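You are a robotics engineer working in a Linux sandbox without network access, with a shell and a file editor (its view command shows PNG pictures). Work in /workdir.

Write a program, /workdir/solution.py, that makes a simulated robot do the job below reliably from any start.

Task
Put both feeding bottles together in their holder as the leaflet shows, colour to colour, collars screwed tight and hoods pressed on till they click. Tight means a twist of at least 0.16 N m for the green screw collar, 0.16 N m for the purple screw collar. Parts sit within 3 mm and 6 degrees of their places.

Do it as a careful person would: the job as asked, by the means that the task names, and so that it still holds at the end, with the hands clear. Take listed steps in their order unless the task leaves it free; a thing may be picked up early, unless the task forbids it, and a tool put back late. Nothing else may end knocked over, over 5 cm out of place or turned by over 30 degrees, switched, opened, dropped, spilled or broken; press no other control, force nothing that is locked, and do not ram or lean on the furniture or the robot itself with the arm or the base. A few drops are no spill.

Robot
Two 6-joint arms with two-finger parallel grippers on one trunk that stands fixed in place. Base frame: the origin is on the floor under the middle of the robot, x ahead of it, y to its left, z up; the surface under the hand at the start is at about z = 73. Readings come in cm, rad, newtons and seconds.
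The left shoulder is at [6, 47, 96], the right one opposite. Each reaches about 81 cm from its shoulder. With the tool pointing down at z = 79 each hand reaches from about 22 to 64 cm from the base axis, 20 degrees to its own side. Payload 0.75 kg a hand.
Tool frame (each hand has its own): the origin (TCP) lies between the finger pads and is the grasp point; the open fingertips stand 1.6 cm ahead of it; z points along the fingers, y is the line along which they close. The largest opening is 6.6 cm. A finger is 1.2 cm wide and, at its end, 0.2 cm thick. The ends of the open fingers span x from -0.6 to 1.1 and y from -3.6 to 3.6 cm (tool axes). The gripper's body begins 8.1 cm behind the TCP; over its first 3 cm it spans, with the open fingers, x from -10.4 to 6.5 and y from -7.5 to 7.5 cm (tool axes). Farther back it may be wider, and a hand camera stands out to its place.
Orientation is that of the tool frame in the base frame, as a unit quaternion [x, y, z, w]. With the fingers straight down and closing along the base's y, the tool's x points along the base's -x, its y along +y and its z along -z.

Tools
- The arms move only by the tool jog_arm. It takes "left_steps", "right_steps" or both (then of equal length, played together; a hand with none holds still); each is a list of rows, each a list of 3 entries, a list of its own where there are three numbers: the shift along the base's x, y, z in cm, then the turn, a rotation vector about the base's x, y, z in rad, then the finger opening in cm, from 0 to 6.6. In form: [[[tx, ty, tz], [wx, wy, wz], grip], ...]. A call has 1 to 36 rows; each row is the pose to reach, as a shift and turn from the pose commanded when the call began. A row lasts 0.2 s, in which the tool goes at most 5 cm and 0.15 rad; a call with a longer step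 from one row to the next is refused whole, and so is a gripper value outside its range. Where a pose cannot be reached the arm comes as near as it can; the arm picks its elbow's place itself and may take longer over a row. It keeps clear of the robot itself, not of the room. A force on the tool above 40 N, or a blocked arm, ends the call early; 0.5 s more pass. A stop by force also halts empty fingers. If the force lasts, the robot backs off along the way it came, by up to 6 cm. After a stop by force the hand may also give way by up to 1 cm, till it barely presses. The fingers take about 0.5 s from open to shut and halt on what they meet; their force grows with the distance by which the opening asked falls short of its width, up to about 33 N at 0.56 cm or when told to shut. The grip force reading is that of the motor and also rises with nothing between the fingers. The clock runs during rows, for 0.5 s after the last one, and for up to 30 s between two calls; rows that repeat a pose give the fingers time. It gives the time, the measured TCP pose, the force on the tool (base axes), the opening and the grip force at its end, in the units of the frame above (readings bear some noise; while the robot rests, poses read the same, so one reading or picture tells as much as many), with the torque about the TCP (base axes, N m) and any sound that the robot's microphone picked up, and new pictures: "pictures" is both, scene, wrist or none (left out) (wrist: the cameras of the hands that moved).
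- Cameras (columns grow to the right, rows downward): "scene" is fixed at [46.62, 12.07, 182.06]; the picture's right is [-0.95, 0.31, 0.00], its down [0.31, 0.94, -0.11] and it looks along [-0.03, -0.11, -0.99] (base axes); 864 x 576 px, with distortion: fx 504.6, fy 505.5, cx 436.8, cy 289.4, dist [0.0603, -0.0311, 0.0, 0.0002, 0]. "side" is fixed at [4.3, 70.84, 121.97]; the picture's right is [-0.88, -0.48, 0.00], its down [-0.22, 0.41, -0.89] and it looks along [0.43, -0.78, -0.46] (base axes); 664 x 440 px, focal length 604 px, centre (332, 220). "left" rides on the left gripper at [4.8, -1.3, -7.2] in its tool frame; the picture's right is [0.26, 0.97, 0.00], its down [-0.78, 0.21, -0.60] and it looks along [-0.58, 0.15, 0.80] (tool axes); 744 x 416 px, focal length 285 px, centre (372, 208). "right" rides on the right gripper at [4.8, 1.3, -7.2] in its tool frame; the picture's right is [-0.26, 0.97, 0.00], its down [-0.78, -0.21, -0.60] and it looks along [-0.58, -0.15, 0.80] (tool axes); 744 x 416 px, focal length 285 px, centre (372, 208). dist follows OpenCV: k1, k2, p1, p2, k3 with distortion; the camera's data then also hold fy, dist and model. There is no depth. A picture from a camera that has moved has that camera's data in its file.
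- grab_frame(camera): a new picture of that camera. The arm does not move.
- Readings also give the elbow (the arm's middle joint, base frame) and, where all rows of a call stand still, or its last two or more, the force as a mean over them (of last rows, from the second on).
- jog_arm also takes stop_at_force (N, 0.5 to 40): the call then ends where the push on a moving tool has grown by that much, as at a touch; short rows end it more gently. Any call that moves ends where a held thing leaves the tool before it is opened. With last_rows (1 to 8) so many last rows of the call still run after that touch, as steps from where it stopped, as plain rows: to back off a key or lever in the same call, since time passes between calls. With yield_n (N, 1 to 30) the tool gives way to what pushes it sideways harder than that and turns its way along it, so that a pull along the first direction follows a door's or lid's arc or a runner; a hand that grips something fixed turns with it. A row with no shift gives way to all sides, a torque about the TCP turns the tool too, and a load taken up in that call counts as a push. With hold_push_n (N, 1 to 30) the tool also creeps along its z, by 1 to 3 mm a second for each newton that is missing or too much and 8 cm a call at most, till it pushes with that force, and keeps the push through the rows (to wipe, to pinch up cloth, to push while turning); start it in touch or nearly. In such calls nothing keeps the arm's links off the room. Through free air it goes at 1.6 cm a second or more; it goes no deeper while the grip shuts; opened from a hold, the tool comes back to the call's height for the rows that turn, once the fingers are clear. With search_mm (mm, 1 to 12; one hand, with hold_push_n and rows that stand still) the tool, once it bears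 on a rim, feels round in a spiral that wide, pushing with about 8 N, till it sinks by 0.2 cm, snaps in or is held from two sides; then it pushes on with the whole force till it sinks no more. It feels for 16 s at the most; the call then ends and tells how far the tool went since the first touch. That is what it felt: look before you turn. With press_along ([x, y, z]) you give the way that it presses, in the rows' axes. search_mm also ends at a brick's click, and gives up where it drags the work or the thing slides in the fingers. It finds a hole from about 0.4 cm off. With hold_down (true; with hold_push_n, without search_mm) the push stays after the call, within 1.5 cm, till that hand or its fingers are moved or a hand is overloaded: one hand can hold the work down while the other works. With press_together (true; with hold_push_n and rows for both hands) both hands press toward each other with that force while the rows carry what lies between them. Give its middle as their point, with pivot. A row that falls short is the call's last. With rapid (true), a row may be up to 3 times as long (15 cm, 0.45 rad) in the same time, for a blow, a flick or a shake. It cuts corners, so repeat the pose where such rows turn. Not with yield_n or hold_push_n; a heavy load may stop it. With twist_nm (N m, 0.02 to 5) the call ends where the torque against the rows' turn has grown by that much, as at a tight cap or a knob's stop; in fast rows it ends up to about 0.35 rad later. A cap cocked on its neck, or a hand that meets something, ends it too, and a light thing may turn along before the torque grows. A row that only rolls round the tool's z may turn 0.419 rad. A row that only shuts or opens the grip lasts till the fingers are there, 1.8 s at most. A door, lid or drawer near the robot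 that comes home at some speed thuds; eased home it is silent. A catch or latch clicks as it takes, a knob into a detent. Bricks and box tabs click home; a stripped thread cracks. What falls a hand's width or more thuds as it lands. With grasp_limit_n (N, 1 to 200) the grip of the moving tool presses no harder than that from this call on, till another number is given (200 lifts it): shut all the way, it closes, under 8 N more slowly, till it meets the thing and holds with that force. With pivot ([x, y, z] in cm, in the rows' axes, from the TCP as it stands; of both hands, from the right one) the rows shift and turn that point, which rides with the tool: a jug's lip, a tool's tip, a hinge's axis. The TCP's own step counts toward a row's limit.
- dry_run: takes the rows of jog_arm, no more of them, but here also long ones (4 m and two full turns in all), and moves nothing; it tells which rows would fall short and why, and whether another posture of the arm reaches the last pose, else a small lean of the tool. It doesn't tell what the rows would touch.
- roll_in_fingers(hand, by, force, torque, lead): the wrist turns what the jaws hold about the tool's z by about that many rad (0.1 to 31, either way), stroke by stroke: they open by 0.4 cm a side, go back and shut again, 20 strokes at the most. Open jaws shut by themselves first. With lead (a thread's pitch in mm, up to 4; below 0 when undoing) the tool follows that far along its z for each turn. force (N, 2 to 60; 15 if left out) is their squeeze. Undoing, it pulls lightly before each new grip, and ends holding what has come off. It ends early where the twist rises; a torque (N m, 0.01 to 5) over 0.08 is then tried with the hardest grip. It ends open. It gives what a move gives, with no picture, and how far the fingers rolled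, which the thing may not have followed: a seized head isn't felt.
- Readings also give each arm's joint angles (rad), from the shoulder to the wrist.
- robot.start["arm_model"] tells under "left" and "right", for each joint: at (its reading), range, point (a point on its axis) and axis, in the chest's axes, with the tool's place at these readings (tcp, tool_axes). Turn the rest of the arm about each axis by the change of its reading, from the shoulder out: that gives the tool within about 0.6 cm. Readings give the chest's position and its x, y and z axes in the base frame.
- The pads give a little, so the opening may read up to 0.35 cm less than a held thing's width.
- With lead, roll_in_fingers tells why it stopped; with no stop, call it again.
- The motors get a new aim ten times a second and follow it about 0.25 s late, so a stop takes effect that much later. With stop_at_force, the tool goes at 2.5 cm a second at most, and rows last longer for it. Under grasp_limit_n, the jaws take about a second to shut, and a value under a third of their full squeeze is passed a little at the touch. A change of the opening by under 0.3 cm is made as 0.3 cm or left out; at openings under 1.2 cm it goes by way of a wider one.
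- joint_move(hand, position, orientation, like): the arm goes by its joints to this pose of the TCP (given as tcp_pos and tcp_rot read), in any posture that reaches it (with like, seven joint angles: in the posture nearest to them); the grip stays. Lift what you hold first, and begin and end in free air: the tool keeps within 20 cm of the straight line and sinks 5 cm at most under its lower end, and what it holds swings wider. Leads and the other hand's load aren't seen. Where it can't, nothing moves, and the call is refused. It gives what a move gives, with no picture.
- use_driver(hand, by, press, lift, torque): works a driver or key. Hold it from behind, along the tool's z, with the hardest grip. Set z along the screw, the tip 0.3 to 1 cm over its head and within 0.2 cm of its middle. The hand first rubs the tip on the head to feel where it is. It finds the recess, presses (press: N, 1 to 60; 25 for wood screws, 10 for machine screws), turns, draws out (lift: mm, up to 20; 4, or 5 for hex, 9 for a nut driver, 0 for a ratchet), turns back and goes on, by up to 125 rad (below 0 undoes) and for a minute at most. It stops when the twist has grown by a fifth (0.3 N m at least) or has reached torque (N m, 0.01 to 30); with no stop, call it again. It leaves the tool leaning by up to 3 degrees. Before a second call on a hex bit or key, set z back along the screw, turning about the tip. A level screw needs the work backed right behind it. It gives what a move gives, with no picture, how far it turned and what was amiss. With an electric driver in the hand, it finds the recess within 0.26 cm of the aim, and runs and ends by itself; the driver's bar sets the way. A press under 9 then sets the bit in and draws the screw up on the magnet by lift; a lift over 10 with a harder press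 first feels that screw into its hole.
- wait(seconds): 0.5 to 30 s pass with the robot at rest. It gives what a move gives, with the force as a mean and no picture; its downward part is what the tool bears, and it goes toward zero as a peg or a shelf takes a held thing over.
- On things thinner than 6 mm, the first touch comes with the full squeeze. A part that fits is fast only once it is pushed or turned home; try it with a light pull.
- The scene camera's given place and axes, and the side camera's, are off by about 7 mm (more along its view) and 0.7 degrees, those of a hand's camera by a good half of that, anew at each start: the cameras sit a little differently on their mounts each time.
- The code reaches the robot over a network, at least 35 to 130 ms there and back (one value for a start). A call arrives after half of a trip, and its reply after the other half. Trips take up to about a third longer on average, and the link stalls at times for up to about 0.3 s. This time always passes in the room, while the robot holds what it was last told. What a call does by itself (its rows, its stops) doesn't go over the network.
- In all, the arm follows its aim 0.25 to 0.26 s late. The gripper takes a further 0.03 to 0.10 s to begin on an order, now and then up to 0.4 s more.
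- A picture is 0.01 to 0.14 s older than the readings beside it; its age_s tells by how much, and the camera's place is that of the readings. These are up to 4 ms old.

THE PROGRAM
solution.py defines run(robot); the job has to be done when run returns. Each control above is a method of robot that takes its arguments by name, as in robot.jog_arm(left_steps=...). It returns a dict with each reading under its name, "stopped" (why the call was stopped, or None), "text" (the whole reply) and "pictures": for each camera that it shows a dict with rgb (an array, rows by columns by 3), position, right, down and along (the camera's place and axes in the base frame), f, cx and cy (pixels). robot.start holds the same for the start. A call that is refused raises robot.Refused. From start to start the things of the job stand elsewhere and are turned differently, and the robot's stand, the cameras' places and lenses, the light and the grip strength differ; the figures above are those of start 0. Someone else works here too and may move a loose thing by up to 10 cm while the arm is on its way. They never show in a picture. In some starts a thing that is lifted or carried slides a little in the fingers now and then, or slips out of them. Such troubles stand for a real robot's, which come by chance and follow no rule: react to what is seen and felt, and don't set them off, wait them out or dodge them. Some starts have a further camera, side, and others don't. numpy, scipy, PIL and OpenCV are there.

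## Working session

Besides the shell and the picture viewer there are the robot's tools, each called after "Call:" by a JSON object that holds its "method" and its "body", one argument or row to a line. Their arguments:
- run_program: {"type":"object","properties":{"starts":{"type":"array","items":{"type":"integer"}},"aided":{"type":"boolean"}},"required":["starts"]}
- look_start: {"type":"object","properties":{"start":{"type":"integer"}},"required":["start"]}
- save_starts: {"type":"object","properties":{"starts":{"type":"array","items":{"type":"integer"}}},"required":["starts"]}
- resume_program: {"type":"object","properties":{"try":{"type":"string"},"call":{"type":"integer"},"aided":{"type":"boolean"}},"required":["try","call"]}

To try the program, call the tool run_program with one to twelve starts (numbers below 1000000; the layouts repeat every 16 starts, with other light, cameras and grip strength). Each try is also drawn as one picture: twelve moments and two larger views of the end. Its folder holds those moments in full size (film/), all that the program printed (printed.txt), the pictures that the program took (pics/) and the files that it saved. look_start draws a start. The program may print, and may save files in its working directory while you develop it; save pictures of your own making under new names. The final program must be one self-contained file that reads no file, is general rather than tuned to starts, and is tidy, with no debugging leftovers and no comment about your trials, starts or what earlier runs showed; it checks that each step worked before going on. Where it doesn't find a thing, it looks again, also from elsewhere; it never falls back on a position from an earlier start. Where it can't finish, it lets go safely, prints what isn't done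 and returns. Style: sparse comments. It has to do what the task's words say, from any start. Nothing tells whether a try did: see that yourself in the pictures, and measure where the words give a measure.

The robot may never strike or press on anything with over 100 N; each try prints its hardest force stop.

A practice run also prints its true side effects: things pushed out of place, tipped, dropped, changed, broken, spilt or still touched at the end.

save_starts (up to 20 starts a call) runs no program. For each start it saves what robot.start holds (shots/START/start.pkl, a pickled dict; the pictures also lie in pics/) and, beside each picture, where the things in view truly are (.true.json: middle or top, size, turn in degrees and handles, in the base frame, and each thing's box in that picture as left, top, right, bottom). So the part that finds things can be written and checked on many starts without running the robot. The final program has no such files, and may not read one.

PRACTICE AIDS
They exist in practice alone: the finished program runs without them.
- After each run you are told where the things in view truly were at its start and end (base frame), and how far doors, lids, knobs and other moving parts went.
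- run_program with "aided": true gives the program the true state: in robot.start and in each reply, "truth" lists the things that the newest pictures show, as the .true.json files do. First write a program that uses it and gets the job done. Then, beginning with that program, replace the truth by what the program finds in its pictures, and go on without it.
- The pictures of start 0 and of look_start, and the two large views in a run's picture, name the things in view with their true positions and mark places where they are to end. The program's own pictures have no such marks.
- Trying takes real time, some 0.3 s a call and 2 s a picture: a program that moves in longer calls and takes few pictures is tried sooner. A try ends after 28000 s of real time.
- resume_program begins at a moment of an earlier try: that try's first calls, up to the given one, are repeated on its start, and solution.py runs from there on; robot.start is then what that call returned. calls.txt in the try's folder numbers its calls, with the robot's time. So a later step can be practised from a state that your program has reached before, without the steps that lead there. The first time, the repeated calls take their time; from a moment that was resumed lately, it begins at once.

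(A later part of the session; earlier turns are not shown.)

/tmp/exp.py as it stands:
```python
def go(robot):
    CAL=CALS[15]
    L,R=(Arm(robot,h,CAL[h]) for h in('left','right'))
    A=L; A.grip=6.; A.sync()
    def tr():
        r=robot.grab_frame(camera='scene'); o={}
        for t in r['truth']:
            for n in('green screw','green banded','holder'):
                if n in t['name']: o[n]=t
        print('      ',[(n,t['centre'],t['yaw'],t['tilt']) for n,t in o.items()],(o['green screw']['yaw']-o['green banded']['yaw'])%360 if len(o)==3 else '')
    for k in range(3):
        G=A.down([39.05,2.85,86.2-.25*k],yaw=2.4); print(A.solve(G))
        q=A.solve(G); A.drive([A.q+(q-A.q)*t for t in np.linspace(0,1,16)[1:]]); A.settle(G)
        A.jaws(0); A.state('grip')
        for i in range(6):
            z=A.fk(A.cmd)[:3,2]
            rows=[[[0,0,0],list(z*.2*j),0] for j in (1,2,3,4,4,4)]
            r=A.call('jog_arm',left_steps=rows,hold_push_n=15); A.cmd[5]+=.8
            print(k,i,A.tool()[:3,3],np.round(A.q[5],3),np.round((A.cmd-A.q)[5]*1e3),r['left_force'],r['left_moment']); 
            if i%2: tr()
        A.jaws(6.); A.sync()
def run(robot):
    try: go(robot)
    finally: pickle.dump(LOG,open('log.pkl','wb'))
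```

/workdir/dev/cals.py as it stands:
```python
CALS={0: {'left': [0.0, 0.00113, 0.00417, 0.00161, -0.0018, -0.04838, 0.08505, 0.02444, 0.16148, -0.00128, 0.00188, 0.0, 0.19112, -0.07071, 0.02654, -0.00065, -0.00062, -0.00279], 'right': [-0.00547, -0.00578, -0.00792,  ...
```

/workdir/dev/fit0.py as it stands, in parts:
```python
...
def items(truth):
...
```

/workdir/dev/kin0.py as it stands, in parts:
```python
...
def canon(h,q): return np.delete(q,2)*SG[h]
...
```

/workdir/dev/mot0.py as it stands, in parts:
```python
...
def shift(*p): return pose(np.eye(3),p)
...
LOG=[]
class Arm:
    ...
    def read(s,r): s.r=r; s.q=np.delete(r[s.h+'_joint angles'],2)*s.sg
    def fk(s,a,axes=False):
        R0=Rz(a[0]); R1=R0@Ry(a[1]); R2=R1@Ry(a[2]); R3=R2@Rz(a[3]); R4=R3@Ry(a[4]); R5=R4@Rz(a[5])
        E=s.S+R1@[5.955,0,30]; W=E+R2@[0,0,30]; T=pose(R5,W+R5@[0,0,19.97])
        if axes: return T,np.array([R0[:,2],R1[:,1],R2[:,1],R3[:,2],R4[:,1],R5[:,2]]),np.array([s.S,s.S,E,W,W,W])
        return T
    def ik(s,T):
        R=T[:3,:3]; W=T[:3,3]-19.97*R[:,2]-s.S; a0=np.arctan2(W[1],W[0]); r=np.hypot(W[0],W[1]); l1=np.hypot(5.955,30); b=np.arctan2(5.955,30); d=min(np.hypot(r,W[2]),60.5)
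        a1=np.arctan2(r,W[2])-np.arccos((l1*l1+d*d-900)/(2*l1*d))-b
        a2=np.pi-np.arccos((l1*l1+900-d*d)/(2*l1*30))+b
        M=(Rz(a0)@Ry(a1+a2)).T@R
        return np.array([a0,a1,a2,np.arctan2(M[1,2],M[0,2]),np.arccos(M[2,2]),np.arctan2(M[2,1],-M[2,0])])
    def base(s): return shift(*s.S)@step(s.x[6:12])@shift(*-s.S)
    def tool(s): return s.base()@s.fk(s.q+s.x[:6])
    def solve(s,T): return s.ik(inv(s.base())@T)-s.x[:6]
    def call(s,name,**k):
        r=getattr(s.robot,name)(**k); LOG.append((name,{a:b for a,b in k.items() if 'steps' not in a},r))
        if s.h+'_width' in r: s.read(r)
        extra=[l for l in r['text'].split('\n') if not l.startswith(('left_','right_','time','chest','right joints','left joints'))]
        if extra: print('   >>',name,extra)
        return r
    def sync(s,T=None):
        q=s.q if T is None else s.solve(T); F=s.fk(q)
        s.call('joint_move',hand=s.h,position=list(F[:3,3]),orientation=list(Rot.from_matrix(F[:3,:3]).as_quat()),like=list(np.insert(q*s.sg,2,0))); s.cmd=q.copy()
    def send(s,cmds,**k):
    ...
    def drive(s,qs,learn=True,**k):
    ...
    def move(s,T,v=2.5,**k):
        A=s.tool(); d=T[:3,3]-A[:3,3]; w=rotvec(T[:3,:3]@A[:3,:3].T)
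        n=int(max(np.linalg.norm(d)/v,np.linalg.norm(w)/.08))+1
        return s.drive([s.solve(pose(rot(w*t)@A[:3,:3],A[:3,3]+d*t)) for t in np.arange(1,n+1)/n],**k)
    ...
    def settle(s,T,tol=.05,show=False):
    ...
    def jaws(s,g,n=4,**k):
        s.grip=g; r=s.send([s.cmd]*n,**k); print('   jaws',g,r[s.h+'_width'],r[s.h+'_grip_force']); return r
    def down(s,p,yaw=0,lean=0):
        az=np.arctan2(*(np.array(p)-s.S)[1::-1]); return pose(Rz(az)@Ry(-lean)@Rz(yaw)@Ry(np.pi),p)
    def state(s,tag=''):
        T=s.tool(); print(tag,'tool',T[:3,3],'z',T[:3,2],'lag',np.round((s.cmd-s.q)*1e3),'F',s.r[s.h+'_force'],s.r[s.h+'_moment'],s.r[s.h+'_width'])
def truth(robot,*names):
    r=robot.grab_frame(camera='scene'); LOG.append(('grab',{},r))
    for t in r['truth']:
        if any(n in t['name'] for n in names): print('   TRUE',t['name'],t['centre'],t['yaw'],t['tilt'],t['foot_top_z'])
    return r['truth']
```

Call:
{"method": "resume_program", "body": {
  "try": "008_start15",
  "call": 157,
  "aided": true
}}

```text
start 15: the program crashed; ended at 203 s after 2 calls; force stops 0; side effects: none; picture: runs/010_start15/film.png
truly, at the start (base frame, cm): twin bottle holder middle [40.2, -1.8, 74.8], turned -76.0 degrees; green banded bottle middle [54.1, 41.5, 79.2], turned -13.0 degrees; blue vent tube middle [54.5, 26.0, 78.2], turned -90.0 degrees; amber teat middle [46.5, 30.9, 75.8], turned 109.0 degrees; purple banded bottle middle [50.9, -27.3, 79.2], turned -72.0 degrees; blue vent tube middle [53.2, -19.7, 78.2], turned -171.0 degrees; amber teat middle [44.3, -19.9, 75.8], turned -21.0 degrees; green screw collar middle [34.7, 28.3, 74.3], turned -62.0 degrees; green teat hood middle [35.7, 44.7, 75.1], turned 138.0 degrees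; purple screw collar middle [34.1, -23.1, 74.3], turned 110.0 degrees; purple teat hood middle [63.8, -26.8, 75.1], turned 78.0 degrees; green bottle board middle [48.5, 32.0, 74.9], turned -90.0 degrees
truly, at the end (base frame, cm): twin bottle holder middle [40.3, -1.8, 74.8], turned -76.0 degrees; green banded bottle middle [39.1, 2.9, 79.5], turned -64.0 degrees; blue vent tube middle [39.2, 2.8, 82.1], turned -118.0 degrees; amber teat middle [39.1, 2.8, 87.2], turned 78.0 degrees; purple banded bottle middle [50.9, -27.3, 79.2], turned -72.0 degrees; blue vent tube middle [53.2, -19.7, 78.2], turned -171.0 degrees; amber teat middle [44.3, -19.9, 75.8], turned -21.0 degrees; green screw collar middle [39.1, 2.9, 85.5], turned -83.0 degrees; green teat hood middle [35.7, 44.7, 75.1], turned 138.0 degrees; purple screw collar middle [34.1, -23.1, 74.3], turned 110.0 degrees; purple teat hood middle [63.8, -26.8, 75.1], turned 78.0 degrees; green bottle board middle [48.3, 32.1, 74.9], turned -90.0 degrees; purple bottle board middle [49.5, -26.0, 74.9], turned -90.0 degrees; feeding bottle leaflet middle [80.7, 5.8, 86.3], turned -99.0 degrees
[-0.92  0.8   0.98 -0.03  1.35 -2.42]
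Traceback (most recent call last):
  File "solution.py", line 123, in run
    try: go(robot)
         ~~^^^^^^^
  File "solution.py", line 113, in go
    q=A.solve(G); A.drive([A.q+(q-A.q)*t for t in np.linspace(0,1,16)[1:]]); A.settle(G)
                  ~~~~~~~^^^^^^^^^^^^^^^^^^^^^^^^^^^^^^^^^^^^^^^^^^^^^^^^^^
  File "solution.py", line 60, in drive
    r=s.send(cmds+cmds[-1:],**k)
  File "solution.py", line 53, in send
    r=s.call('jog_arm',**{s.h+'_steps':rows},**kk); s.cmd=np.array(part[-1])
  File "solution.py", line 38, in call
    r=getattr(s.robot,name)(**k); LOG.append((name,{a:b for a,b in k.items() if 'steps' not in a},r))
Refused: row 2 steps farther than a row can; nothing moved
```

```bash
cd /workdir; cut -c1-220 runs/010_start15/printed.txt | head -24
```

```text
[-0.92  0.8   0.98 -0.03  1.35 -2.42]
Traceback (most recent call last):
  File "solution.py", line 123, in run
    try: go(robot)
         ~~^^^^^^^
  File "solution.py", line 113, in go
    q=A.solve(G); A.drive([A.q+(q-A.q)*t for t in np.linspace(0,1,16)[1:]]); A.settle(G)
                  ~~~~~~~^^^^^^^^^^^^^^^^^^^^^^^^^^^^^^^^^^^^^^^^^^^^^^^^^^
  File "solution.py", line 60, in drive
    r=s.send(cmds+cmds[-1:],**k)
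  File "solution.py", line 53, in send
    r=s.call('jog_arm',**{s.h+'_steps':rows},**kk); s.cmd=np.array(part[-1])
  File "solution.py", line 38, in call
    r=getattr(s.robot,name)(**k); LOG.append((name,{a:b for a,b in k.items() if 'steps' not in a},r))
Refused: row 2 steps farther than a row can; nothing moved
```

```bash
cd /workdir; sed -i 's/np.linspace(0,1,16)/np.linspace(0,1,45)/' solution.py /tmp/exp.py;  sed -i "s/'left joints'))/'left joints','left mean','right mean'))/" dev/mot0.py
```

```text
(no output)
```

Call:
{"method": "resume_program", "body": {
  "try": "008_start15",
  "call": 157,
  "aided": true
}}

```text
start 15: the program ran to its end; ended at 296 s after 55 calls; force stops 0; side effects: none; picture: runs/011_start15/film.png
truly, at the start (base frame, cm): twin bottle holder middle [40.2, -1.8, 74.8], turned -76.0 degrees; green banded bottle middle [54.1, 41.5, 79.2], turned -13.0 degrees; blue vent tube middle [54.5, 26.0, 78.2], turned -90.0 degrees; amber teat middle [46.5, 30.9, 75.8], turned 109.0 degrees; purple banded bottle middle [50.9, -27.3, 79.2], turned -72.0 degrees; blue vent tube middle [53.2, -19.7, 78.2], turned -171.0 degrees; amber teat middle [44.3, -19.9, 75.8], turned -21.0 degrees; green screw collar middle [34.7, 28.3, 74.3], turned -62.0 degrees; green teat hood middle [35.7, 44.7, 75.1], turned 138.0 degrees; purple screw collar middle [34.1, -23.1, 74.3], turned 110.0 degrees; purple teat hood middle [63.8, -26.8, 75.1], turned 78.0 degrees; green bottle board middle [48.5, 32.0, 74.9], turned -90.0 degrees
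truly, at the end (base frame, cm): twin bottle holder middle [40.3, -1.8, 74.8], turned -76.0 degrees; green banded bottle middle [39.2, 2.8, 79.5], turned 10.0 degrees; blue vent tube middle [39.1, 2.8, 82.1], turned -46.0 degrees; amber teat middle [39.1, 2.9, 87.2], turned 151.0 degrees; purple banded bottle middle [50.9, -27.3, 79.2], turned -72.0 degrees; blue vent tube middle [53.2, -19.7, 78.2], turned -171.0 degrees; amber teat middle [44.3, -19.9, 75.8], turned -21.0 degrees; green screw collar middle [39.2, 2.8, 85.0], turned 171.0 degrees; green teat hood middle [35.7, 44.7, 75.1], turned 138.0 degrees; purple screw collar middle [34.1, -23.1, 74.3], turned 110.0 degrees; purple teat hood middle [63.8, -26.8, 75.1], turned 78.0 degrees; purple bottle board middle [49.5, -26.0, 74.9], turned -90.0 degrees; green bottle board middle [48.3, 32.1, 74.9], turned -90.0 degrees; feeding bottle leaflet middle [80.7, 5.8, 86.3], turned -99.0 degrees
5 [39.51  2.53 85.7 ] 2.368 6.0 [-3.3, 5.4, 15.4] [0.42, 0.19, 0.11]
       [('holder', [40.3, -1.8, 74.8], -76.0, 0), ('green banded', [39.3, 2.6, 79.6], -75.0, 2), ('green screw', [39.5, 2.4, 85.3], -1.0, 2)] 74.0
   jaws 6.0 5.96 0.0
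[-0.92  0.8   0.98 -0.03  1.35 -2.42]
   settled 5 [-0.04  0.05  0.03  0.17  0.12 -0.08]
   jaws 0 4.88 29.7
grip tool [38.99  2.86 85.87] z [-0.  0. -1.] lag [  0. -16.  -7.   0.  -2.  -1.] F [-3.6, 3.4, 0.2] [-0.1, 0.0, 0.01] 4.88
1 0 [39.2   2.68 85.84] -1.632 10.0 [-2.0, 5.0, 13.3] [0.33, 0.43, 0.02]
1 1 [39.41  2.71 85.75] -0.833 11.0 [-0.3, 3.1, 17.5] [0.46, 0.18, 0.08]
       [('holder', [40.3, -1.8, 74.8], -76.0, 0), ('green banded', [39.3, 2.7, 79.5], -79.0, 1), ('green screw', [39.3, 2.7, 85.2], -92.0, 1)] 347.0
1 2 [39.35  2.48 85.75] -0.033 11.0 [-1.7, 2.0, 15.2] [0.15, 0.18, 0.08]
1 3 [39.23  2.38 85.59] 0.771 7.0 [-1.7, 1.1, 18.5] [0.24, 0.4, 0.07]
       [('holder', [40.3, -1.8, 74.8], -76.0, 0), ('green banded', [39.2, 2.6, 79.6], -79.0, 3), ('green screw', [39.2, 2.3, 85.2], 177.0, 3)] 256.0
1 4 [39.25  2.59 85.54] 1.569 9.0 [-3.8, 5.2, 13.2] [0.2, 0.28, 0.1]
1 5 [39.34  2.62 85.44] 2.368 10.0 [-5.3, 8.4, 15.6] [0.19, 0.02, 0.06]
       [('holder', [40.3, -1.8, 74.8], -76.0, 0), ('green banded', [39.3, 2.7, 79.5], -80.0, 1), ('green screw', [39.3, 2.6, 85.1], 85.0, 1)] 165.0
   jaws 6.0 6.0 0.1
[-0.92  0.81  0.99 -0.03  1.34 -2.42]
   settled 0 [-0.01  0.04  0.08  0.05  0.17 -0.11]
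   jaws 0 4.88 30.0
grip tool [39.08  2.9  85.89] z [-0.  0. -1.] lag [  0. -33.  -9.  -1.  -1.  -3.] F [1.4, -0.9, 1.1] [-0.05, 0.01, 0.01] 4.88
2 0 [39.27  2.76 85.65] -1.634 8.0 [-1.6, 3.2, 14.2] [0.51, 0.5, 0.17]
2 1 [39.57  2.68 85.65] -0.84 14.0 [-1.7, 2.8, 17.4] [0.51, 0.19, 0.17]
       [('holder', [40.3, -1.8, 74.8], -76.0, 0), ('green banded', [39.3, 2.7, 79.5], -170.0, 2), ('green screw', [39.5, 2.6, 85.1], -5.0, 2)] 165.0
2 2 [39.47  2.25 85.74] -0.038 12.0 [-4.0, 4.4, 14.4] [-0.03, 0.13, 0.22]
2 3 [39.19  2.12 85.63] 0.757 17.0 [-4.0, 4.2, 16.0] [0.02, 0.45, 0.26]
       [('holder', [40.3, -1.8, 74.8], -76.0, 0), ('green banded', [39.2, 2.5, 79.6], 100.0, 5), ('green screw', [39.2, 2.0, 85.1], -96.0, 5)] 164.0
2 4 [39.32  2.37 85.43] 1.56 14.0 [-6.3, 7.0, 14.1] [0.19, 0.22, 0.25]
2 5 [39.59  2.47 85.37] 2.363 11.0 [-3.7, 6.0, 13.9] [0.27, 0.12, 0.14]
       [('holder', [40.3, -1.8, 74.8], -76.0, 0), ('green banded', [39.4, 2.6, 79.6], 11.0, 3), ('green screw', [39.5, 2.4, 85.1], 172.0, 3)] 161.0
   jaws 6.0 6.02 0.1
```

```bash
cd /workdir; cut -c1-220 runs/011_start15/printed.txt | head -26
```

```text
[-0.92  0.8   0.98 -0.03  1.35 -2.42]
   settled 5 [ 0.   -0.05  0.03 -0.33  0.02 -0.08]
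   jaws 0 4.8 29.8
grip tool [39.13  2.89 86.33] z [ 0.01 -0.   -1.  ] lag [  0. -31. -12.   1.   1.  -2.] F [0.1, -0.2, 0.6] [-0.05, 0.0, 0.02] 4.8
0 0 [39.2   2.73 86.11] -1.632 6.0 [-2.6, 2.7, 15.2] [0.63, 0.62, 0.05]
0 1 [39.38  2.65 86.13] -0.829 3.0 [-3.1, 3.9, 17.7] [0.66, 0.25, 0.06]
       [('holder', [40.3, -1.8, 74.8], -76.0, 0), ('green banded', [39.3, 2.7, 79.5], -70.0, 2), ('green screw', [39.4, 2.6, 85.4], -175.0, 2)] 255.0
0 2 [39.35  2.38 86.14] -0.031 5.0 [-4.7, 5.6, 14.5] [0.1, 0.28, 0.1]
0 3 [39.09  2.08 86.01] 0.768 6.0 [-5.7, 5.5, 16.0] [0.03, 0.42, 0.09]
       [('holder', [40.3, -1.8, 74.8], -76.0, 0), ('green banded', [39.1, 2.5, 79.7], -72.0, 5), ('green screw', [39.1, 2.0, 85.5], 93.0, 5)] 165.0
0 4 [39.22  2.53 85.74] 1.569 5.0 [-2.7, 3.5, 15.6] [0.5, 0.49, 0.11]
0 5 [39.51  2.53 85.7 ] 2.368 6.0 [-3.3, 5.4, 15.4] [0.42, 0.19, 0.11]
       [('holder', [40.3, -1.8, 74.8], -76.0, 0), ('green banded', [39.3, 2.6, 79.6], -75.0, 2), ('green screw', [39.5, 2.4, 85.3], -1.0, 2)] 74.0
   jaws 6.0 5.96 0.0
[-0.92  0.8   0.98 -0.03  1.35 -2.42]
   settled 5 [-0.04  0.05  0.03  0.17  0.12 -0.08]
   jaws 0 4.88 29.7
grip tool [38.99  2.86 85.87] z [-0.  0. -1.] lag [  0. -16.  -7.   0.  -2.  -1.] F [-3.6, 3.4, 0.2] [-0.1, 0.0, 0.01] 4.88
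1 0 [39.2   2.68 85.84] -1.632 10.0 [-2.0, 5.0, 13.3] [0.33, 0.43, 0.02]
1 1 [39.41  2.71 85.75] -0.833 11.0 [-0.3, 3.1, 17.5] [0.46, 0.18, 0.08]
       [('holder', [40.3, -1.8, 74.8], -76.0, 0), ('green banded', [39.3, 2.7, 79.5], -79.0, 1), ('green screw', [39.3, 2.7, 85.2], -92.0, 1)] 347.0
1 2 [39.35  2.48 85.75] -0.033 11.0 [-1.7, 2.0, 15.2] [0.15, 0.18, 0.08]
1 3 [39.23  2.38 85.59] 0.771 7.0 [-1.7, 1.1, 18.5] [0.24, 0.4, 0.07]
       [('holder', [40.3, -1.8, 74.8], -76.0, 0), ('green banded', [39.2, 2.6, 79.6], -79.0, 3), ('green screw', [39.2, 2.3, 85.2], 177.0, 3)] 256.0
1 4 [39.25  2.59 85.54] 1.569 9.0 [-3.8, 5.2, 13.2] [0.2, 0.28, 0.1]
1 5 [39.34  2.62 85.44] 2.368 10.0 [-5.3, 8.4, 15.6] [0.19, 0.02, 0.06]
```

```bash
cd /workdir; tail -1 runs/011_start15/calls.txt; cat > /tmp/exp.py <<'E'
def go(robot):
    CAL=CALS[15]
    L,R=(Arm(robot,h,CAL[h]) for h in('left','right'))
    A=L; A.grip=6.; A.sync()
    def tr():
        r=robot.grab_frame(camera='scene'); o={}
        for t in r['truth']:
            for n in('green screw','green banded'):
                if n in t['name']: o[n]=t
        return [t['yaw'] for n,t in o.items()],(o['green screw']['yaw']-o['green banded']['yaw'])%360 if len(o)==2 else ''
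    p=np.array([39.2,2.8,0])
    G=A.down(p+[0,0,85.75],yaw=2.2); q=A.solve(G); A.drive([A.q+(q-A.q)*t for t in np.linspace(0,1,45)[1:]]); A.settle(G)
    H=R.down(p+[0,0,80.6],lean=1.45); R.sync(shift(0,0,12)@H@shift(0,0,-9)); R.move(shift(0,0,1)@H@shift(0,0,-7)); R.move(H@shift(0,0,-3)); R.settle(H@shift(0,0,-3)); R.move(H,v=1); R.settle(H); R.jaws(0,pictures='both'); R.state('R')
    A.jaws(0); A.state('grip')
    for i,d in enumerate([.01]*8+[-.01]*10+[-.03]*6+[.03]*5+[.015]*6+[.04]*10):
        A.send([A.cmd+[0,0,0,0,0,d]]*2); r=A.r
        print(i,d,'q',np.round(A.q[5],3),'lag',np.round((A.cmd-A.q)[5]*1e3),'M',r['left_moment'][2],r['right_moment'][2],*tr())
def run(robot):
    try: go(robot)
    finally: pickle.dump(LOG,open('log.pkl','wb'))
E
cat dev/mot0.py dev/cals.py /tmp/exp.py > solution.py
```

```text
212 296.1 s joint_move
```

Call:
{"method": "resume_program", "body": {
  "try": "011_start15",
  "call": 212,
  "aided": true
}}

```text
start 15: the program crashed; ended at 319 s after 12 calls; force stops 0; side effects: none; picture: runs/012_start15/film.png
truly, at the start (base frame, cm): twin bottle holder middle [40.2, -1.8, 74.8], turned -76.0 degrees; green banded bottle middle [54.1, 41.5, 79.2], turned -13.0 degrees; blue vent tube middle [54.5, 26.0, 78.2], turned -90.0 degrees; amber teat middle [46.5, 30.9, 75.8], turned 109.0 degrees; purple banded bottle middle [50.9, -27.3, 79.2], turned -72.0 degrees; blue vent tube middle [53.2, -19.7, 78.2], turned -171.0 degrees; amber teat middle [44.3, -19.9, 75.8], turned -21.0 degrees; green screw collar middle [34.7, 28.3, 74.3], turned -62.0 degrees; green teat hood middle [35.7, 44.7, 75.1], turned 138.0 degrees; purple screw collar middle [34.1, -23.1, 74.3], turned 110.0 degrees; purple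 teat hood middle [63.8, -26.8, 75.1], turned 78.0 degrees; green bottle board middle [48.5, 32.0, 74.9], turned -90.0 degrees
truly, at the end (base frame, cm): twin bottle holder middle [40.3, -1.8, 74.8], turned -76.0 degrees; green banded bottle middle [39.2, 2.8, 79.5], turned 10.0 degrees; blue vent tube middle [39.1, 2.8, 82.1], turned -46.0 degrees; amber teat middle [39.1, 2.9, 87.2], turned 151.0 degrees; purple banded bottle middle [50.9, -27.3, 79.2], turned -72.0 degrees; blue vent tube middle [53.2, -19.7, 78.2], turned -171.0 degrees; amber teat middle [44.3, -19.9, 75.8], turned -21.0 degrees; green screw collar middle [39.2, 2.8, 85.0], turned 171.0 degrees; green teat hood middle [35.7, 44.7, 75.1], turned 138.0 degrees; purple screw collar middle [34.1, -23.1, 74.3], turned 110.0 degrees; purple teat hood middle [63.8, -26.8, 75.1], turned 78.0 degrees; purple bottle board middle [49.5, -26.0, 74.9], turned -90.0 degrees; green bottle board middle [48.3, 32.1, 74.9], turned -90.0 degrees; feeding bottle leaflet middle [80.7, 5.8, 86.3], turned -99.0 degrees
   settled 5 [-0.1   0.01 -0.26  0.01  0.14  0.09]
Traceback (most recent call last):
  File "solution.py", line 119, in run
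    try: go(robot)
         ~~^^^^^^^
  File "solution.py", line 113, in go
    H=R.down(p+[0,0,80.6],lean=1.45); R.sync(shift(0,0,12)@H@shift(0,0,-9)); R.move(shift(0,0,1)@H@shift(0,0,-7)); R.move(H@shift(0,0,-3)); R.settle(H@shift(0,0,-3)); R.move(H,v=1); R.settle(H); R.jaws(0,pictures='both'); R.state('R')
                                                                                                                   ~~~~~~^^^^^^^^^^^^^^^^^
  File "solution.py", line 71, in move
    return s.drive([s.solve(pose(rot(w*t)@A[:3,:3],A[:3,3]+d*t)) for t in np.arange(1,n+1)/n],**k)
           ~~~~~~~^^^^^^^^^^^^^^^^^^^^^^^^^^^^^^^^^^^^^^^^^^^^^^^^^^^^^^^^^^^^^^^^^^^^^^^^^^^^^^^^
  File "solution.py", line 60, in drive
    r=s.send(cmds+cmds[-1:],**k)
  File "solution.py", line 53, in send
    r=s.call('jog_arm',**{s.h+'_steps':rows},**kk); s.cmd=np.array(part[-1])
  File "solution.py", line 38, in call
    r=getattr(s.robot,name)(**k); LOG.append((name,{a:b for a,b in k.items() if 'steps' not in a},r))
Refused: row 1 steps farther than a row can; nothing moved
```

```bash
cd /workdir; cut -c1-220 runs/012_start15/printed.txt | head -30
```

```text
   settled 5 [-0.1   0.01 -0.26  0.01  0.14  0.09]
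Traceback (most recent call last):
  File "solution.py", line 119, in run
    try: go(robot)
         ~~^^^^^^^
  File "solution.py", line 113, in go
    H=R.down(p+[0,0,80.6],lean=1.45); R.sync(shift(0,0,12)@H@shift(0,0,-9)); R.move(shift(0,0,1)@H@shift(0,0,-7)); R.move(H@shift(0,0,-3)); R.settle(H@shift(0,0,-3)); R.move(H,v=1); R.settle(H); R.jaws(0,pictures='both')
                                                                                                                   ~~~~~~^^^^^^^^^^^^^^^^^
  File "solution.py", line 71, in move
    return s.drive([s.solve(pose(rot(w*t)@A[:3,:3],A[:3,3]+d*t)) for t in np.arange(1,n+1)/n],**k)
           ~~~~~~~^^^^^^^^^^^^^^^^^^^^^^^^^^^^^^^^^^^^^^^^^^^^^^^^^^^^^^^^^^^^^^^^^^^^^^^^^^^^^^^^
  File "solution.py", line 60, in drive
    r=s.send(cmds+cmds[-1:],**k)
  File "solution.py", line 53, in send
    r=s.call('jog_arm',**{s.h+'_steps':rows},**kk); s.cmd=np.array(part[-1])
  File "solution.py", line 38, in call
    r=getattr(s.robot,name)(**k); LOG.append((name,{a:b for a,b in k.items() if 'steps' not in a},r))
Refused: row 1 steps farther than a row can; nothing moved
```

```bash
cd /workdir; python3 - <<'E'
s=open('dev/mot0.py').read()
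s=s.replace("        return np.array([a0,a1,a2,np.arctan2(M[1,2],M[0,2]),np.arccos(M[2,2]),np.arctan2(M[2,1],-M[2,0])])","        g=np.sign(M[0,2])\n        return np.array([a0,a1,a2,np.arctan2(g*M[1,2],g*M[0,2]),g*np.arccos(M[2,2]),np.arctan2(g*M[2,1],-g*M[2,0])])")
open('dev/mot0.py','w').write(s)
E
sed -i 's/R.sync(shift(0,0,12)@H@shift(0,0,-9)); R.move(shift(0,0,1)@H@shift(0,0,-7)); R.move(H@shift(0,0,-3))/R.sync(shift(0,0,7)@H@shift(0,0,-7)); R.sync(H@shift(0,0,-6)); print(R.q); R.move(H@shift(0,0,-3))/' /tmp/exp.py
cat dev/mot0.py dev/cals.py /tmp/exp.py > solution.py
```

```text
(no output)
```

Call:
{"method": "resume_program", "body": {
  "try": "011_start15",
  "call": 212,
  "aided": true
}}

```text
start 15: the program ran to its end; ended at 391 s after 116 calls; force stops 0; side effects: fb green bottle is still touched; fb green collar is still touched; picture: runs/013_start15/film.png
truly, at the start (base frame, cm): twin bottle holder middle [40.2, -1.8, 74.8], turned -76.0 degrees; green banded bottle middle [54.1, 41.5, 79.2], turned -13.0 degrees; blue vent tube middle [54.5, 26.0, 78.2], turned -90.0 degrees; amber teat middle [46.5, 30.9, 75.8], turned 109.0 degrees; purple banded bottle middle [50.9, -27.3, 79.2], turned -72.0 degrees; blue vent tube middle [53.2, -19.7, 78.2], turned -171.0 degrees; amber teat middle [44.3, -19.9, 75.8], turned -21.0 degrees; green screw collar middle [34.7, 28.3, 74.3], turned -62.0 degrees; green teat hood middle [35.7, 44.7, 75.1], turned 138.0 degrees; purple screw collar middle [34.1, -23.1, 74.3], turned 110.0 degrees; purple teat hood middle [63.8, -26.8, 75.1], turned 78.0 degrees; green bottle board middle [48.5, 32.0, 74.9], turned -90.0 degrees
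truly, at the end (base frame, cm): twin bottle holder middle [40.3, -2.0, 74.8], turned -76.0 degrees; green banded bottle middle [39.1, 2.6, 79.8], turned -1.0 degrees; blue vent tube middle [39.1, 2.5, 82.4], turned -57.0 degrees; amber teat middle [39.1, 2.5, 87.5], turned 140.0 degrees; purple banded bottle middle [50.9, -27.3, 79.2], turned -72.0 degrees; blue vent tube middle [53.2, -19.7, 78.2], turned -171.0 degrees; amber teat middle [44.3, -19.9, 75.8], turned -21.0 degrees; green screw collar middle [39.1, 2.5, 85.3], turned 160.0 degrees; green teat hood middle [35.7, 44.7, 75.1], turned 138.0 degrees; purple screw collar middle [34.1, -23.1, 74.3], turned 110.0 degrees; purple teat hood middle [63.8, -26.8, 75.1], turned 78.0 degrees; green bottle board middle [48.3, 32.1, 74.9], turned -90.0 degrees; purple bottle board middle [49.5, -26.0, 74.9], turned -90.0 degrees; feeding bottle leaflet middle [80.7, 5.8, 86.3], turned -99.0 degrees
[9.0, 170.0] 161.0
3 0.01 q -2.208 lag 19.0 M 0.52 -0.48 [9.0, 170.0] 161.0
4 0.01 q -2.203 lag 24.0 M 0.54 -0.46 [9.0, 170.0] 161.0
5 0.01 q -2.189 lag 20.0 M 0.52 -0.45 [9.0, 170.0] 161.0
6 0.01 q -2.182 lag 23.0 M 0.56 -0.48 [9.0, 170.0] 161.0
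7 0.01 q -2.173 lag 24.0 M 0.57 -0.5 [9.0, 170.0] 161.0
8 -0.01 q -2.171 lag 12.0 M 0.42 -0.37 [9.0, 170.0] 161.0
9 -0.01 q -2.171 lag 2.0 M 0.25 -0.27 [9.0, 170.0] 161.0
10 -0.01 q -2.173 lag -6.0 M 0.05 -0.06 [9.0, 170.0] 161.0
11 -0.01 q -2.175 lag -14.0 M -0.18 0.12 [9.0, 170.0] 161.0
12 -0.01 q -2.182 lag -17.0 M -0.32 0.26 [9.0, 171.0] 162.0
13 -0.01 q -2.192 lag -17.0 M -0.34 0.25 [9.0, 171.0] 162.0
14 -0.01 q -2.203 lag -16.0 M -0.37 0.24 [10.0, 172.0] 162.0
15 -0.01 q -2.211 lag -18.0 M -0.33 0.25 [10.0, 172.0] 162.0
16 -0.01 q -2.225 lag -14.0 M -0.33 0.3 [10.0, 173.0] 163.0
17 -0.01 q -2.229 lag -20.0 M -0.3 0.29 [10.0, 173.0] 163.0
18 -0.03 q -2.257 lag -22.0 M -0.36 0.3 [10.0, 175.0] 165.0
19 -0.03 q -2.286 lag -23.0 M -0.35 0.31 [10.0, 177.0] 167.0
20 -0.03 q -2.318 lag -21.0 M -0.31 0.26 [10.0, 178.0] 168.0
21 -0.03 q -2.347 lag -22.0 M -0.28 0.24 [10.0, 180.0] 170.0
22 -0.03 q -2.381 lag -18.0 M -0.31 0.3 [10.0, -178.0] 172.0
23 -0.03 q -2.417 lag -12.0 M -0.23 0.22 [10.0, -176.0] 174.0
24 0.03 q -2.412 lag 13.0 M 0.23 -0.17 [10.0, -176.0] 174.0
25 0.03 q -2.386 lag 17.0 M 0.29 -0.23 [10.0, -178.0] 172.0
26 0.03 q -2.356 lag 17.0 M 0.27 -0.26 [10.0, -180.0] 170.0
27 0.03 q -2.327 lag 18.0 M 0.29 -0.27 [10.0, 179.0] 169.0
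28 0.03 q -2.297 lag 18.0 M 0.32 -0.3 [10.0, 177.0] 167.0
29 0.015 q -2.281 lag 17.0 M 0.35 -0.3 [10.0, 176.0] 166.0
30 0.015 q -2.265 lag 16.0 M 0.35 -0.28 [10.0, 175.0] 165.0
31 0.015 q -2.25 lag 16.0 M 0.32 -0.27 [10.0, 174.0] 164.0
32 0.015 q -2.234 lag 15.0 M 0.33 -0.26 [10.0, 174.0] 164.0
33 0.015 q -2.218 lag 14.0 M 0.39 -0.29 [10.0, 173.0] 163.0
34 0.015 q -2.203 lag 14.0 M 0.35 -0.29 [10.0, 172.0] 162.0
35 0.04 q -2.171 lag 22.0 M 0.59 -0.49 [9.0, 170.0] 161.0
36 0.04 q -2.136 lag 27.0 M 0.72 -0.61 [9.0, 170.0] 161.0
37 0.04 q -2.096 lag 27.0 M 0.72 -0.68 [9.0, 169.0] 160.0
38 0.04 q -2.059 lag 30.0 M 0.82 -0.74 [8.0, 169.0] 161.0
39 0.04 q -2.014 lag 25.0 M 0.75 -0.65 [8.0, 169.0] 161.0
40 0.04 q -1.972 lag 23.0 M 0.31 -0.3 [8.0, 169.0] 161.0
41 0.04 q -1.948 lag 39.0 M 0.96 -0.84 [7.0, 168.0] 161.0
42 0.04 q -1.901 lag 32.0 M 0.78 -0.67 [5.0, 165.0] 160.0
43 0.04 q -1.859 lag 30.0 M 0.71 -0.66 [2.0, 163.0] 161.0
44 0.04 q -1.813 lag 24.0 M 0.72 -0.62 [-1.0, 160.0] 161.0
```

```bash
cd /workdir; cut -c1-220 runs/013_start15/printed.txt | head -26
```

```text
   settled 5 [-0.1   0.01 -0.26  0.01  0.14  0.09]
[ 1.01  0.82  2.05 -0.08 -1.13 -0.06]
   settled 5 [ 0.12 -0.04  0.3   0.11 -0.38 -0.59]
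   settled 5 [-0.01  0.04 -0.15  0.18 -0.06 -0.01]
   jaws 0 4.74 29.8
R tool [39.24  2.85 80.58] z [ 0.55  0.83 -0.11] lag [ -4. -11. -11.  -1.  -9.   2.] F [-1.7, -0.7, 1.2] [-0.08, 0.04, 0.01] 4.74
   jaws 0 4.82 29.9
grip tool [39.18  2.54 86.08] z [ 0.   -0.01 -1.  ] lag [ -2. -33.  -5.   4.  -5.  -5.] F [2.4, -2.7, -0.4] [0.05, 0.07, -0.03] 4.82
0 0.01 q -2.224 lag 5.0 M 0.05 -0.01 [9.0, 170.0] 161.0
1 0.01 q -2.222 lag 13.0 M 0.33 -0.27 [9.0, 170.0] 161.0
2 0.01 q -2.217 lag 18.0 M 0.52 -0.47 [9.0, 170.0] 161.0
3 0.01 q -2.208 lag 19.0 M 0.52 -0.48 [9.0, 170.0] 161.0
4 0.01 q -2.203 lag 24.0 M 0.54 -0.46 [9.0, 170.0] 161.0
5 0.01 q -2.189 lag 20.0 M 0.52 -0.45 [9.0, 170.0] 161.0
6 0.01 q -2.182 lag 23.0 M 0.56 -0.48 [9.0, 170.0] 161.0
7 0.01 q -2.173 lag 24.0 M 0.57 -0.5 [9.0, 170.0] 161.0
8 -0.01 q -2.171 lag 12.0 M 0.42 -0.37 [9.0, 170.0] 161.0
9 -0.01 q -2.171 lag 2.0 M 0.25 -0.27 [9.0, 170.0] 161.0
10 -0.01 q -2.173 lag -6.0 M 0.05 -0.06 [9.0, 170.0] 161.0
11 -0.01 q -2.175 lag -14.0 M -0.18 0.12 [9.0, 170.0] 161.0
12 -0.01 q -2.182 lag -17.0 M -0.32 0.26 [9.0, 171.0] 162.0
13 -0.01 q -2.192 lag -17.0 M -0.34 0.25 [9.0, 171.0] 162.0
14 -0.01 q -2.203 lag -16.0 M -0.37 0.24 [10.0, 172.0] 162.0
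15 -0.01 q -2.211 lag -18.0 M -0.33 0.25 [10.0, 172.0] 162.0
16 -0.01 q -2.225 lag -14.0 M -0.33 0.3 [10.0, 173.0] 163.0
17 -0.01 q -2.229 lag -20.0 M -0.3 0.29 [10.0, 173.0] 163.0
```

```bash
cd /workdir; tail -1 runs/013_start15/calls.txt; cat > /tmp/exp.py <<'E'
def go(robot):
    CAL=CALS[15]
    L,R=(Arm(robot,h,CAL[h]) for h in('left','right'))
    A=L; A.grip=0; R.grip=0
    def tr():
        r=robot.grab_frame(camera='scene'); o={}
        for t in r['truth']:
            for n in('green screw','green banded'):
                if n in t['name']: o[n]=t
        return (o['green screw']['yaw']-o['green banded']['yaw'])%360 if len(o)==2 else ''
    out=[]
    for i,d in enumerate([-.1]*12+[.1]*12):
        A.send([A.cmd+[0,0,0,0,0,d]]*2); r=A.r
        out.append((tr(),r['left_moment'][2],r['right_moment'][2]))
    print(out)
    A.jaws(6.); R.jaws(6.6); A.sync(); R.sync(); R.move(R.tool()@shift(0,0,-6)); R.sync(R.down([30,-30,100]))
    A.move(shift(0,0,12)@A.tool())
    b=np.array([35.7,44.7,73]); G=A.down(b+[0,0,1.95])@shift(-.1,0,0); A.grip=6.6
    A.sync(shift(0,0,97-G[2,3])@G); A.move(shift(0,0,4)@G); A.settle(shift(0,0,4)@G);  A.send([A.cmd],pictures='wrist')
    A.move(G,v=1); A.settle(G); A.jaws(0,pictures='wrist',grasp_limit_n=200); A.state('gripped')
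    A.move(shift(0,0,100-G[2,3])@G,pictures='wrist')
    t=truth(robot,'green banded'); c=[x for x in t if 'green banded' in x['name']][0]['centre']
    G=A.down([*c[:2],88.7]); A.move(shift(0,0,12)@G); A.move(shift(0,0,1)@G,v=1.5); A.settle(shift(0,0,1)@G)
    def off():
        t=truth(robot,'hood'); c=[np.array([x for x in t if n in x['name'] and x['centre'][2]>80][0]['centre']) for n in('green teat','green screw')]
        return (c[1]-c[0])*[1,1,0]
    for dz in (.5,):
        d=off(); G[:2,3]=(A.tool()[:3,3]+d)[:2]; A.settle(shift(0,0,dz)@G,tol=.03)
    off(); A.send([A.cmd],pictures='wrist')
    for dz in (0,-.5,-1,-1.5,-2,-2.5,-3,-3.5):
        A.move(shift(0,0,dz)@G,v=.7,learn=False); A.state(f'dz {dz}'); off()
    A.send([A.cmd],pictures='wrist')
    A.jaws(6.,pictures='wrist'); off()
def run(robot):
    try: go(robot)
    finally: pickle.dump(LOG,open('log.pkl','wb'))
E
cat dev/mot0.py dev/cals.py /tmp/exp.py > solution.py; sed -i "s/truth(robot,'hood')/truth(robot,'green teat')/" solution.py
```

```text
328 390.8 s grab_frame
```

Call:
{"method": "resume_program", "body": {
  "try": "013_start15",
  "call": 328,
  "aided": true
}}

```text
start 15: the program crashed; ended at 424 s after 51 calls; force stops 0; side effects: none; picture: runs/014_start15/film.png
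truly, at the start (base frame, cm): twin bottle holder middle [40.2, -1.8, 74.8], turned -76.0 degrees; green banded bottle middle [54.1, 41.5, 79.2], turned -13.0 degrees; blue vent tube middle [54.5, 26.0, 78.2], turned -90.0 degrees; amber teat middle [46.5, 30.9, 75.8], turned 109.0 degrees; purple banded bottle middle [50.9, -27.3, 79.2], turned -72.0 degrees; blue vent tube middle [53.2, -19.7, 78.2], turned -171.0 degrees; amber teat middle [44.3, -19.9, 75.8], turned -21.0 degrees; green screw collar middle [34.7, 28.3, 74.3], turned -62.0 degrees; green teat hood middle [35.7, 44.7, 75.1], turned 138.0 degrees; purple screw collar middle [34.1, -23.1, 74.3], turned 110.0 degrees; purple teat hood middle [63.8, -26.8, 75.1], turned 78.0 degrees; green bottle board middle [48.5, 32.0, 74.9], turned -90.0 degrees
truly, at the end (base frame, cm): twin bottle holder middle [40.2, -2.0, 74.8], turned -76.0 degrees; green banded bottle middle [39.0, 2.6, 79.5], turned 0.0 degrees; blue vent tube middle [39.0, 2.6, 82.1], turned -57.0 degrees; amber teat middle [39.0, 2.7, 87.2], turned 140.0 degrees; purple banded bottle middle [50.9, -27.3, 79.2], turned -72.0 degrees; blue vent tube middle [53.2, -19.7, 78.2], turned -171.0 degrees; amber teat middle [44.3, -19.9, 75.8], turned -21.0 degrees; green screw collar middle [39.0, 2.6, 85.0], turned 161.0 degrees; green teat hood middle [35.7, 44.7, 75.1], turned 138.0 degrees; purple screw collar middle [34.1, -23.1, 74.3], turned 110.0 degrees; purple teat hood middle [63.8, -26.8, 75.1], turned 78.0 degrees; green bottle board middle [48.3, 32.1, 74.9], turned -90.0 degrees; purple bottle board middle [49.5, -26.0, 74.9], turned -90.0 degrees; feeding bottle leaflet middle [80.7, 5.8, 86.3], turned -99.0 degrees
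[(164.0, -0.38, 0.27), (169.0, -0.3, 0.28), (175.0, -0.25, 0.23), (181.0, -0.14, 0.18), (187.0, -0.11, 0.09), (193.0, -0.07, 0.04), (198.0, -0.08, 0.09), (204.0, -0.08, 0.03), (210.0, -0.07, 0.06), (216.0, -0.07, 0.05), (221.0, -0.05, 0.08), (227.0, -0.06, 0.02), (222.0, 0.09, -0.03), (216.0, 0.08, -0.01), (211.0, 0.08, -0.07), (205.0, 0.08, -0.04), (199.0, 0.06, -0.07), (193.0, 0.06, -0.02), (187.0, 0.11, -0.06), (182.0, 0.13, -0.12), (176.0, 0.21, -0.19), (171.0, 0.3, -0.25), (165.0, 0.37, -0.3), (161.0, 0.73, -0.67)]
   jaws 6.0 6.02 0.1
   jaws 6.6 6.6 0.2
Traceback (most recent call last):
  File "solution.py", line 136, in run
    try: go(robot)
         ~~^^^^^^^
  File "solution.py", line 117, in go
    A.jaws(6.); R.jaws(6.6); A.sync(); R.sync(); R.move(R.tool()@shift(0,0,-6)); R.sync(R.down([30,-30,100]))
                             ~~~~~~^^
  File "solution.py", line 46, in sync
    s.call('joint_move',hand=s.h,position=list(F[:3,3]),orientation=list(Rot.from_matrix(F[:3,:3]).as_quat()),like=list(np.insert(q*s.sg,2,0))); s.cmd=q.copy()
    ~~~~~~^^^^^^^^^^^^^^^^^^^^^^^^^^^^^^^^^^^^^^^^^^^^^^^^^^^^^^^^^^^^^^^^^^^^^^^^^^^^^^^^^^^^^^^^^^^^^^^^^^^^^^^^^^^^^^^^^^^^^^^^^^^^^^^^^^^^^
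  File "solution.py", line 39, in call
    r=getattr(s.robot,name)(**k); LOG.append((name,{a:b for a,b in k.items() if 'steps' not in a},r))
Refused: it found no way there; nothing moved
```

```bash
cd /workdir; cut -c1-620 runs/014_start15/printed.txt | head -20
```

```text
[(164.0, -0.38, 0.27), (169.0, -0.3, 0.28), (175.0, -0.25, 0.23), (181.0, -0.14, 0.18), (187.0, -0.11, 0.09), (193.0, -0.07, 0.04), (198.0, -0.08, 0.09), (204.0, -0.08, 0.03), (210.0, -0.07, 0.06), (216.0, -0.07, 0.05), (221.0, -0.05, 0.08), (227.0, -0.06, 0.02), (222.0, 0.09, -0.03), (216.0, 0.08, -0.01), (211.0, 0.08, -0.07), (205.0, 0.08, -0.04), (199.0, 0.06, -0.07), (193.0, 0.06, -0.02), (187.0, 0.11, -0.06), (182.0, 0.13, -0.12), (176.0, 0.21, -0.19), (171.0, 0.3, -0.25), (165.0, 0.37, -0.3), (161.0, 0.73, -0.67)]
   jaws 6.0 6.02 0.1
   jaws 6.6 6.6 0.2
Traceback (most recent call last):
  File "solution.py", line 136, in run
    try: go(robot)
         ~~^^^^^^^
  File "solution.py", line 117, in go
    A.jaws(6.); R.jaws(6.6); A.sync(); R.sync(); R.move(R.tool()@shift(0,0,-6)); R.sync(R.down([30,-30,100]))
                             ~~~~~~^^
  File "solution.py", line 46, in sync
    s.call('joint_move',hand=s.h,position=list(F[:3,3]),orientation=list(Rot.from_matrix(F[:3,:3]).as_quat()),like=list(np.insert(q*s.sg,2,0))); s.cmd=q.copy()
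    ~~~~~~^^^^^^^^^^^^^^^^^^^^^^^^^^^^^^^^^^^^^^^^^^^^^^^^^^^^^^^^^^^^^^^^^^^^^^^^^^^^^^^^^^^^^^^^^^^^^^^^^^^^^^^^^^^^^^^^^^^^^^^^^^^^^^^^^^^^^
  File "solution.py", line 39, in call
    r=getattr(s.robot,name)(**k); LOG.append((name,{a:b for a,b in k.items() if 'steps' not in a},r))
```

```bash
cd /workdir
python3 - <<'E'
s=open('/tmp/exp.py').read()
a=s.index("    out=[]"); b=s.index("    A.move(shift(0,0,12)@A.tool())")
s=s[:a]+"    A.jaws(6.); R.jaws(6.6); R.move(R.tool()@shift(0,0,-6)); R.move(shift(0,0,10)@R.tool()); R.sync(R.down([30,-30,100]))\n"+s[b:]
s=s.replace("truth(robot,'hood')","truth(robot,'green teat')")
open('/tmp/exp.py','w').write(s)
E
cat dev/mot0.py dev/cals.py /tmp/exp.py > solution.py
cat > /tmp/st.py <<'E'
import re,numpy as np,pickle,sys
sys.path.insert(0,'/workdir/dev')
from kin0 import *
np.set_printoptions(precision=2,suppress=True,linewidth=200)
# lag from printed 'state' lines, wrench from the same
for run,h in (('006_start15','left'),('008_start15','left'),('005_start9','left')):
    L=pickle.load(open(f'/workdir/runs/{run}/log.pkl','rb'))
    for l in open(f'/workdir/runs/{run}/printed.txt'):
        m=re.search(r'lag \[(.*?)\] F (\[.*?\]) (\[.*?\])',l)
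        if not m: continue
        lag=np.array(m[1].split(),float); F=eval(m[2]); M=eval(m[3])
        if F[2]<5: continue
        for n,k,r in L:
            if r.get(h+'_force')==F and r[h+'_moment']==M:
                q=canon(h,r[h+'_joint angles']); T,ax,pts=fk(h,q)
                tau=-(np.cross(ax,(T[:3,3]-pts)/100)@F+ax@M)
                print(lag,tau,F); break
E
python3 /tmp/st.py
```

```text
[-0. -3.  2.  0. -6. -3.] [-0.    5.65  3.4   0.01  0.32  0.01] [1.1, -1.5, 10.1]
[ -0. -11.   9.  -6. -12.  -3.] [-0.64  3.47  2.08 -0.34  0.15 -0.02] [1.8, -0.4, 6.3]
[  5.  -4.  11.  -4. -11.  -8.] [0.67 5.48 3.09 0.12 0.   0.02] [-0.2, -1.8, 10.2]
[ 5.  8.  1. -3. -2. -8.] [ 0.48  5.63  2.74  0.03 -0.3  -0.02] [-1.4, 0.5, 10.5]
[  3.  10.   9.  -3. -13.  -6.] [-0.18  6.85  2.49 -0.22 -1.21 -0.06] [-2.9, 4.6, 13.5]
[ 1. 18.  5. -1. -7. -2.] [ 0.03  9.21  4.42  0.14 -0.55  0.04] [-1.4, 1.7, 17.3]
[  3.  -4.   1.   0. -12.   4.] [-0.28  5.01  2.61  0.01 -0.19  0.04] [0.5, 0.1, 9.5]
[ -0.  -1.   3.  -1. -12.   3.] [ 0.34  7.06  3.52  0.13 -0.32 -0.03] [-0.6, 0.0, 13.1]
[ -0.   9.   4.  -1. -15.   3.] [-0.1   8.25  3.58  0.1  -0.88  0.  ] [-1.2, 2.8, 15.8]
[ -0.  28.  -2.  -1. -21.   3.] [-0.16 10.58  3.4   0.02 -2.27 -0.02] [-4.2, 9.0, 21.4]
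[ -2.  29.  -2.  -1. -19.  21.] [-0.35 11.65  3.65  0.07 -2.59  0.41] [-5.2, 10.0, 23.7]
[ -0.  28.   0.  -1. -21.  18.] [-0.38 10.18  2.19  0.2  -3.14  0.34] [-6.8, 13.6, 21.4]
[ -2.  26.   3.   1. -24.  15.] [-0.62 10.46  3.45  0.05 -2.2   0.3 ] [-3.6, 8.4, 21.2]
[ -2.  26.   3.   2. -24.  21.] [-0.    9.92  2.44  0.41 -2.79  0.39] [-6.6, 11.5, 20.6]
```

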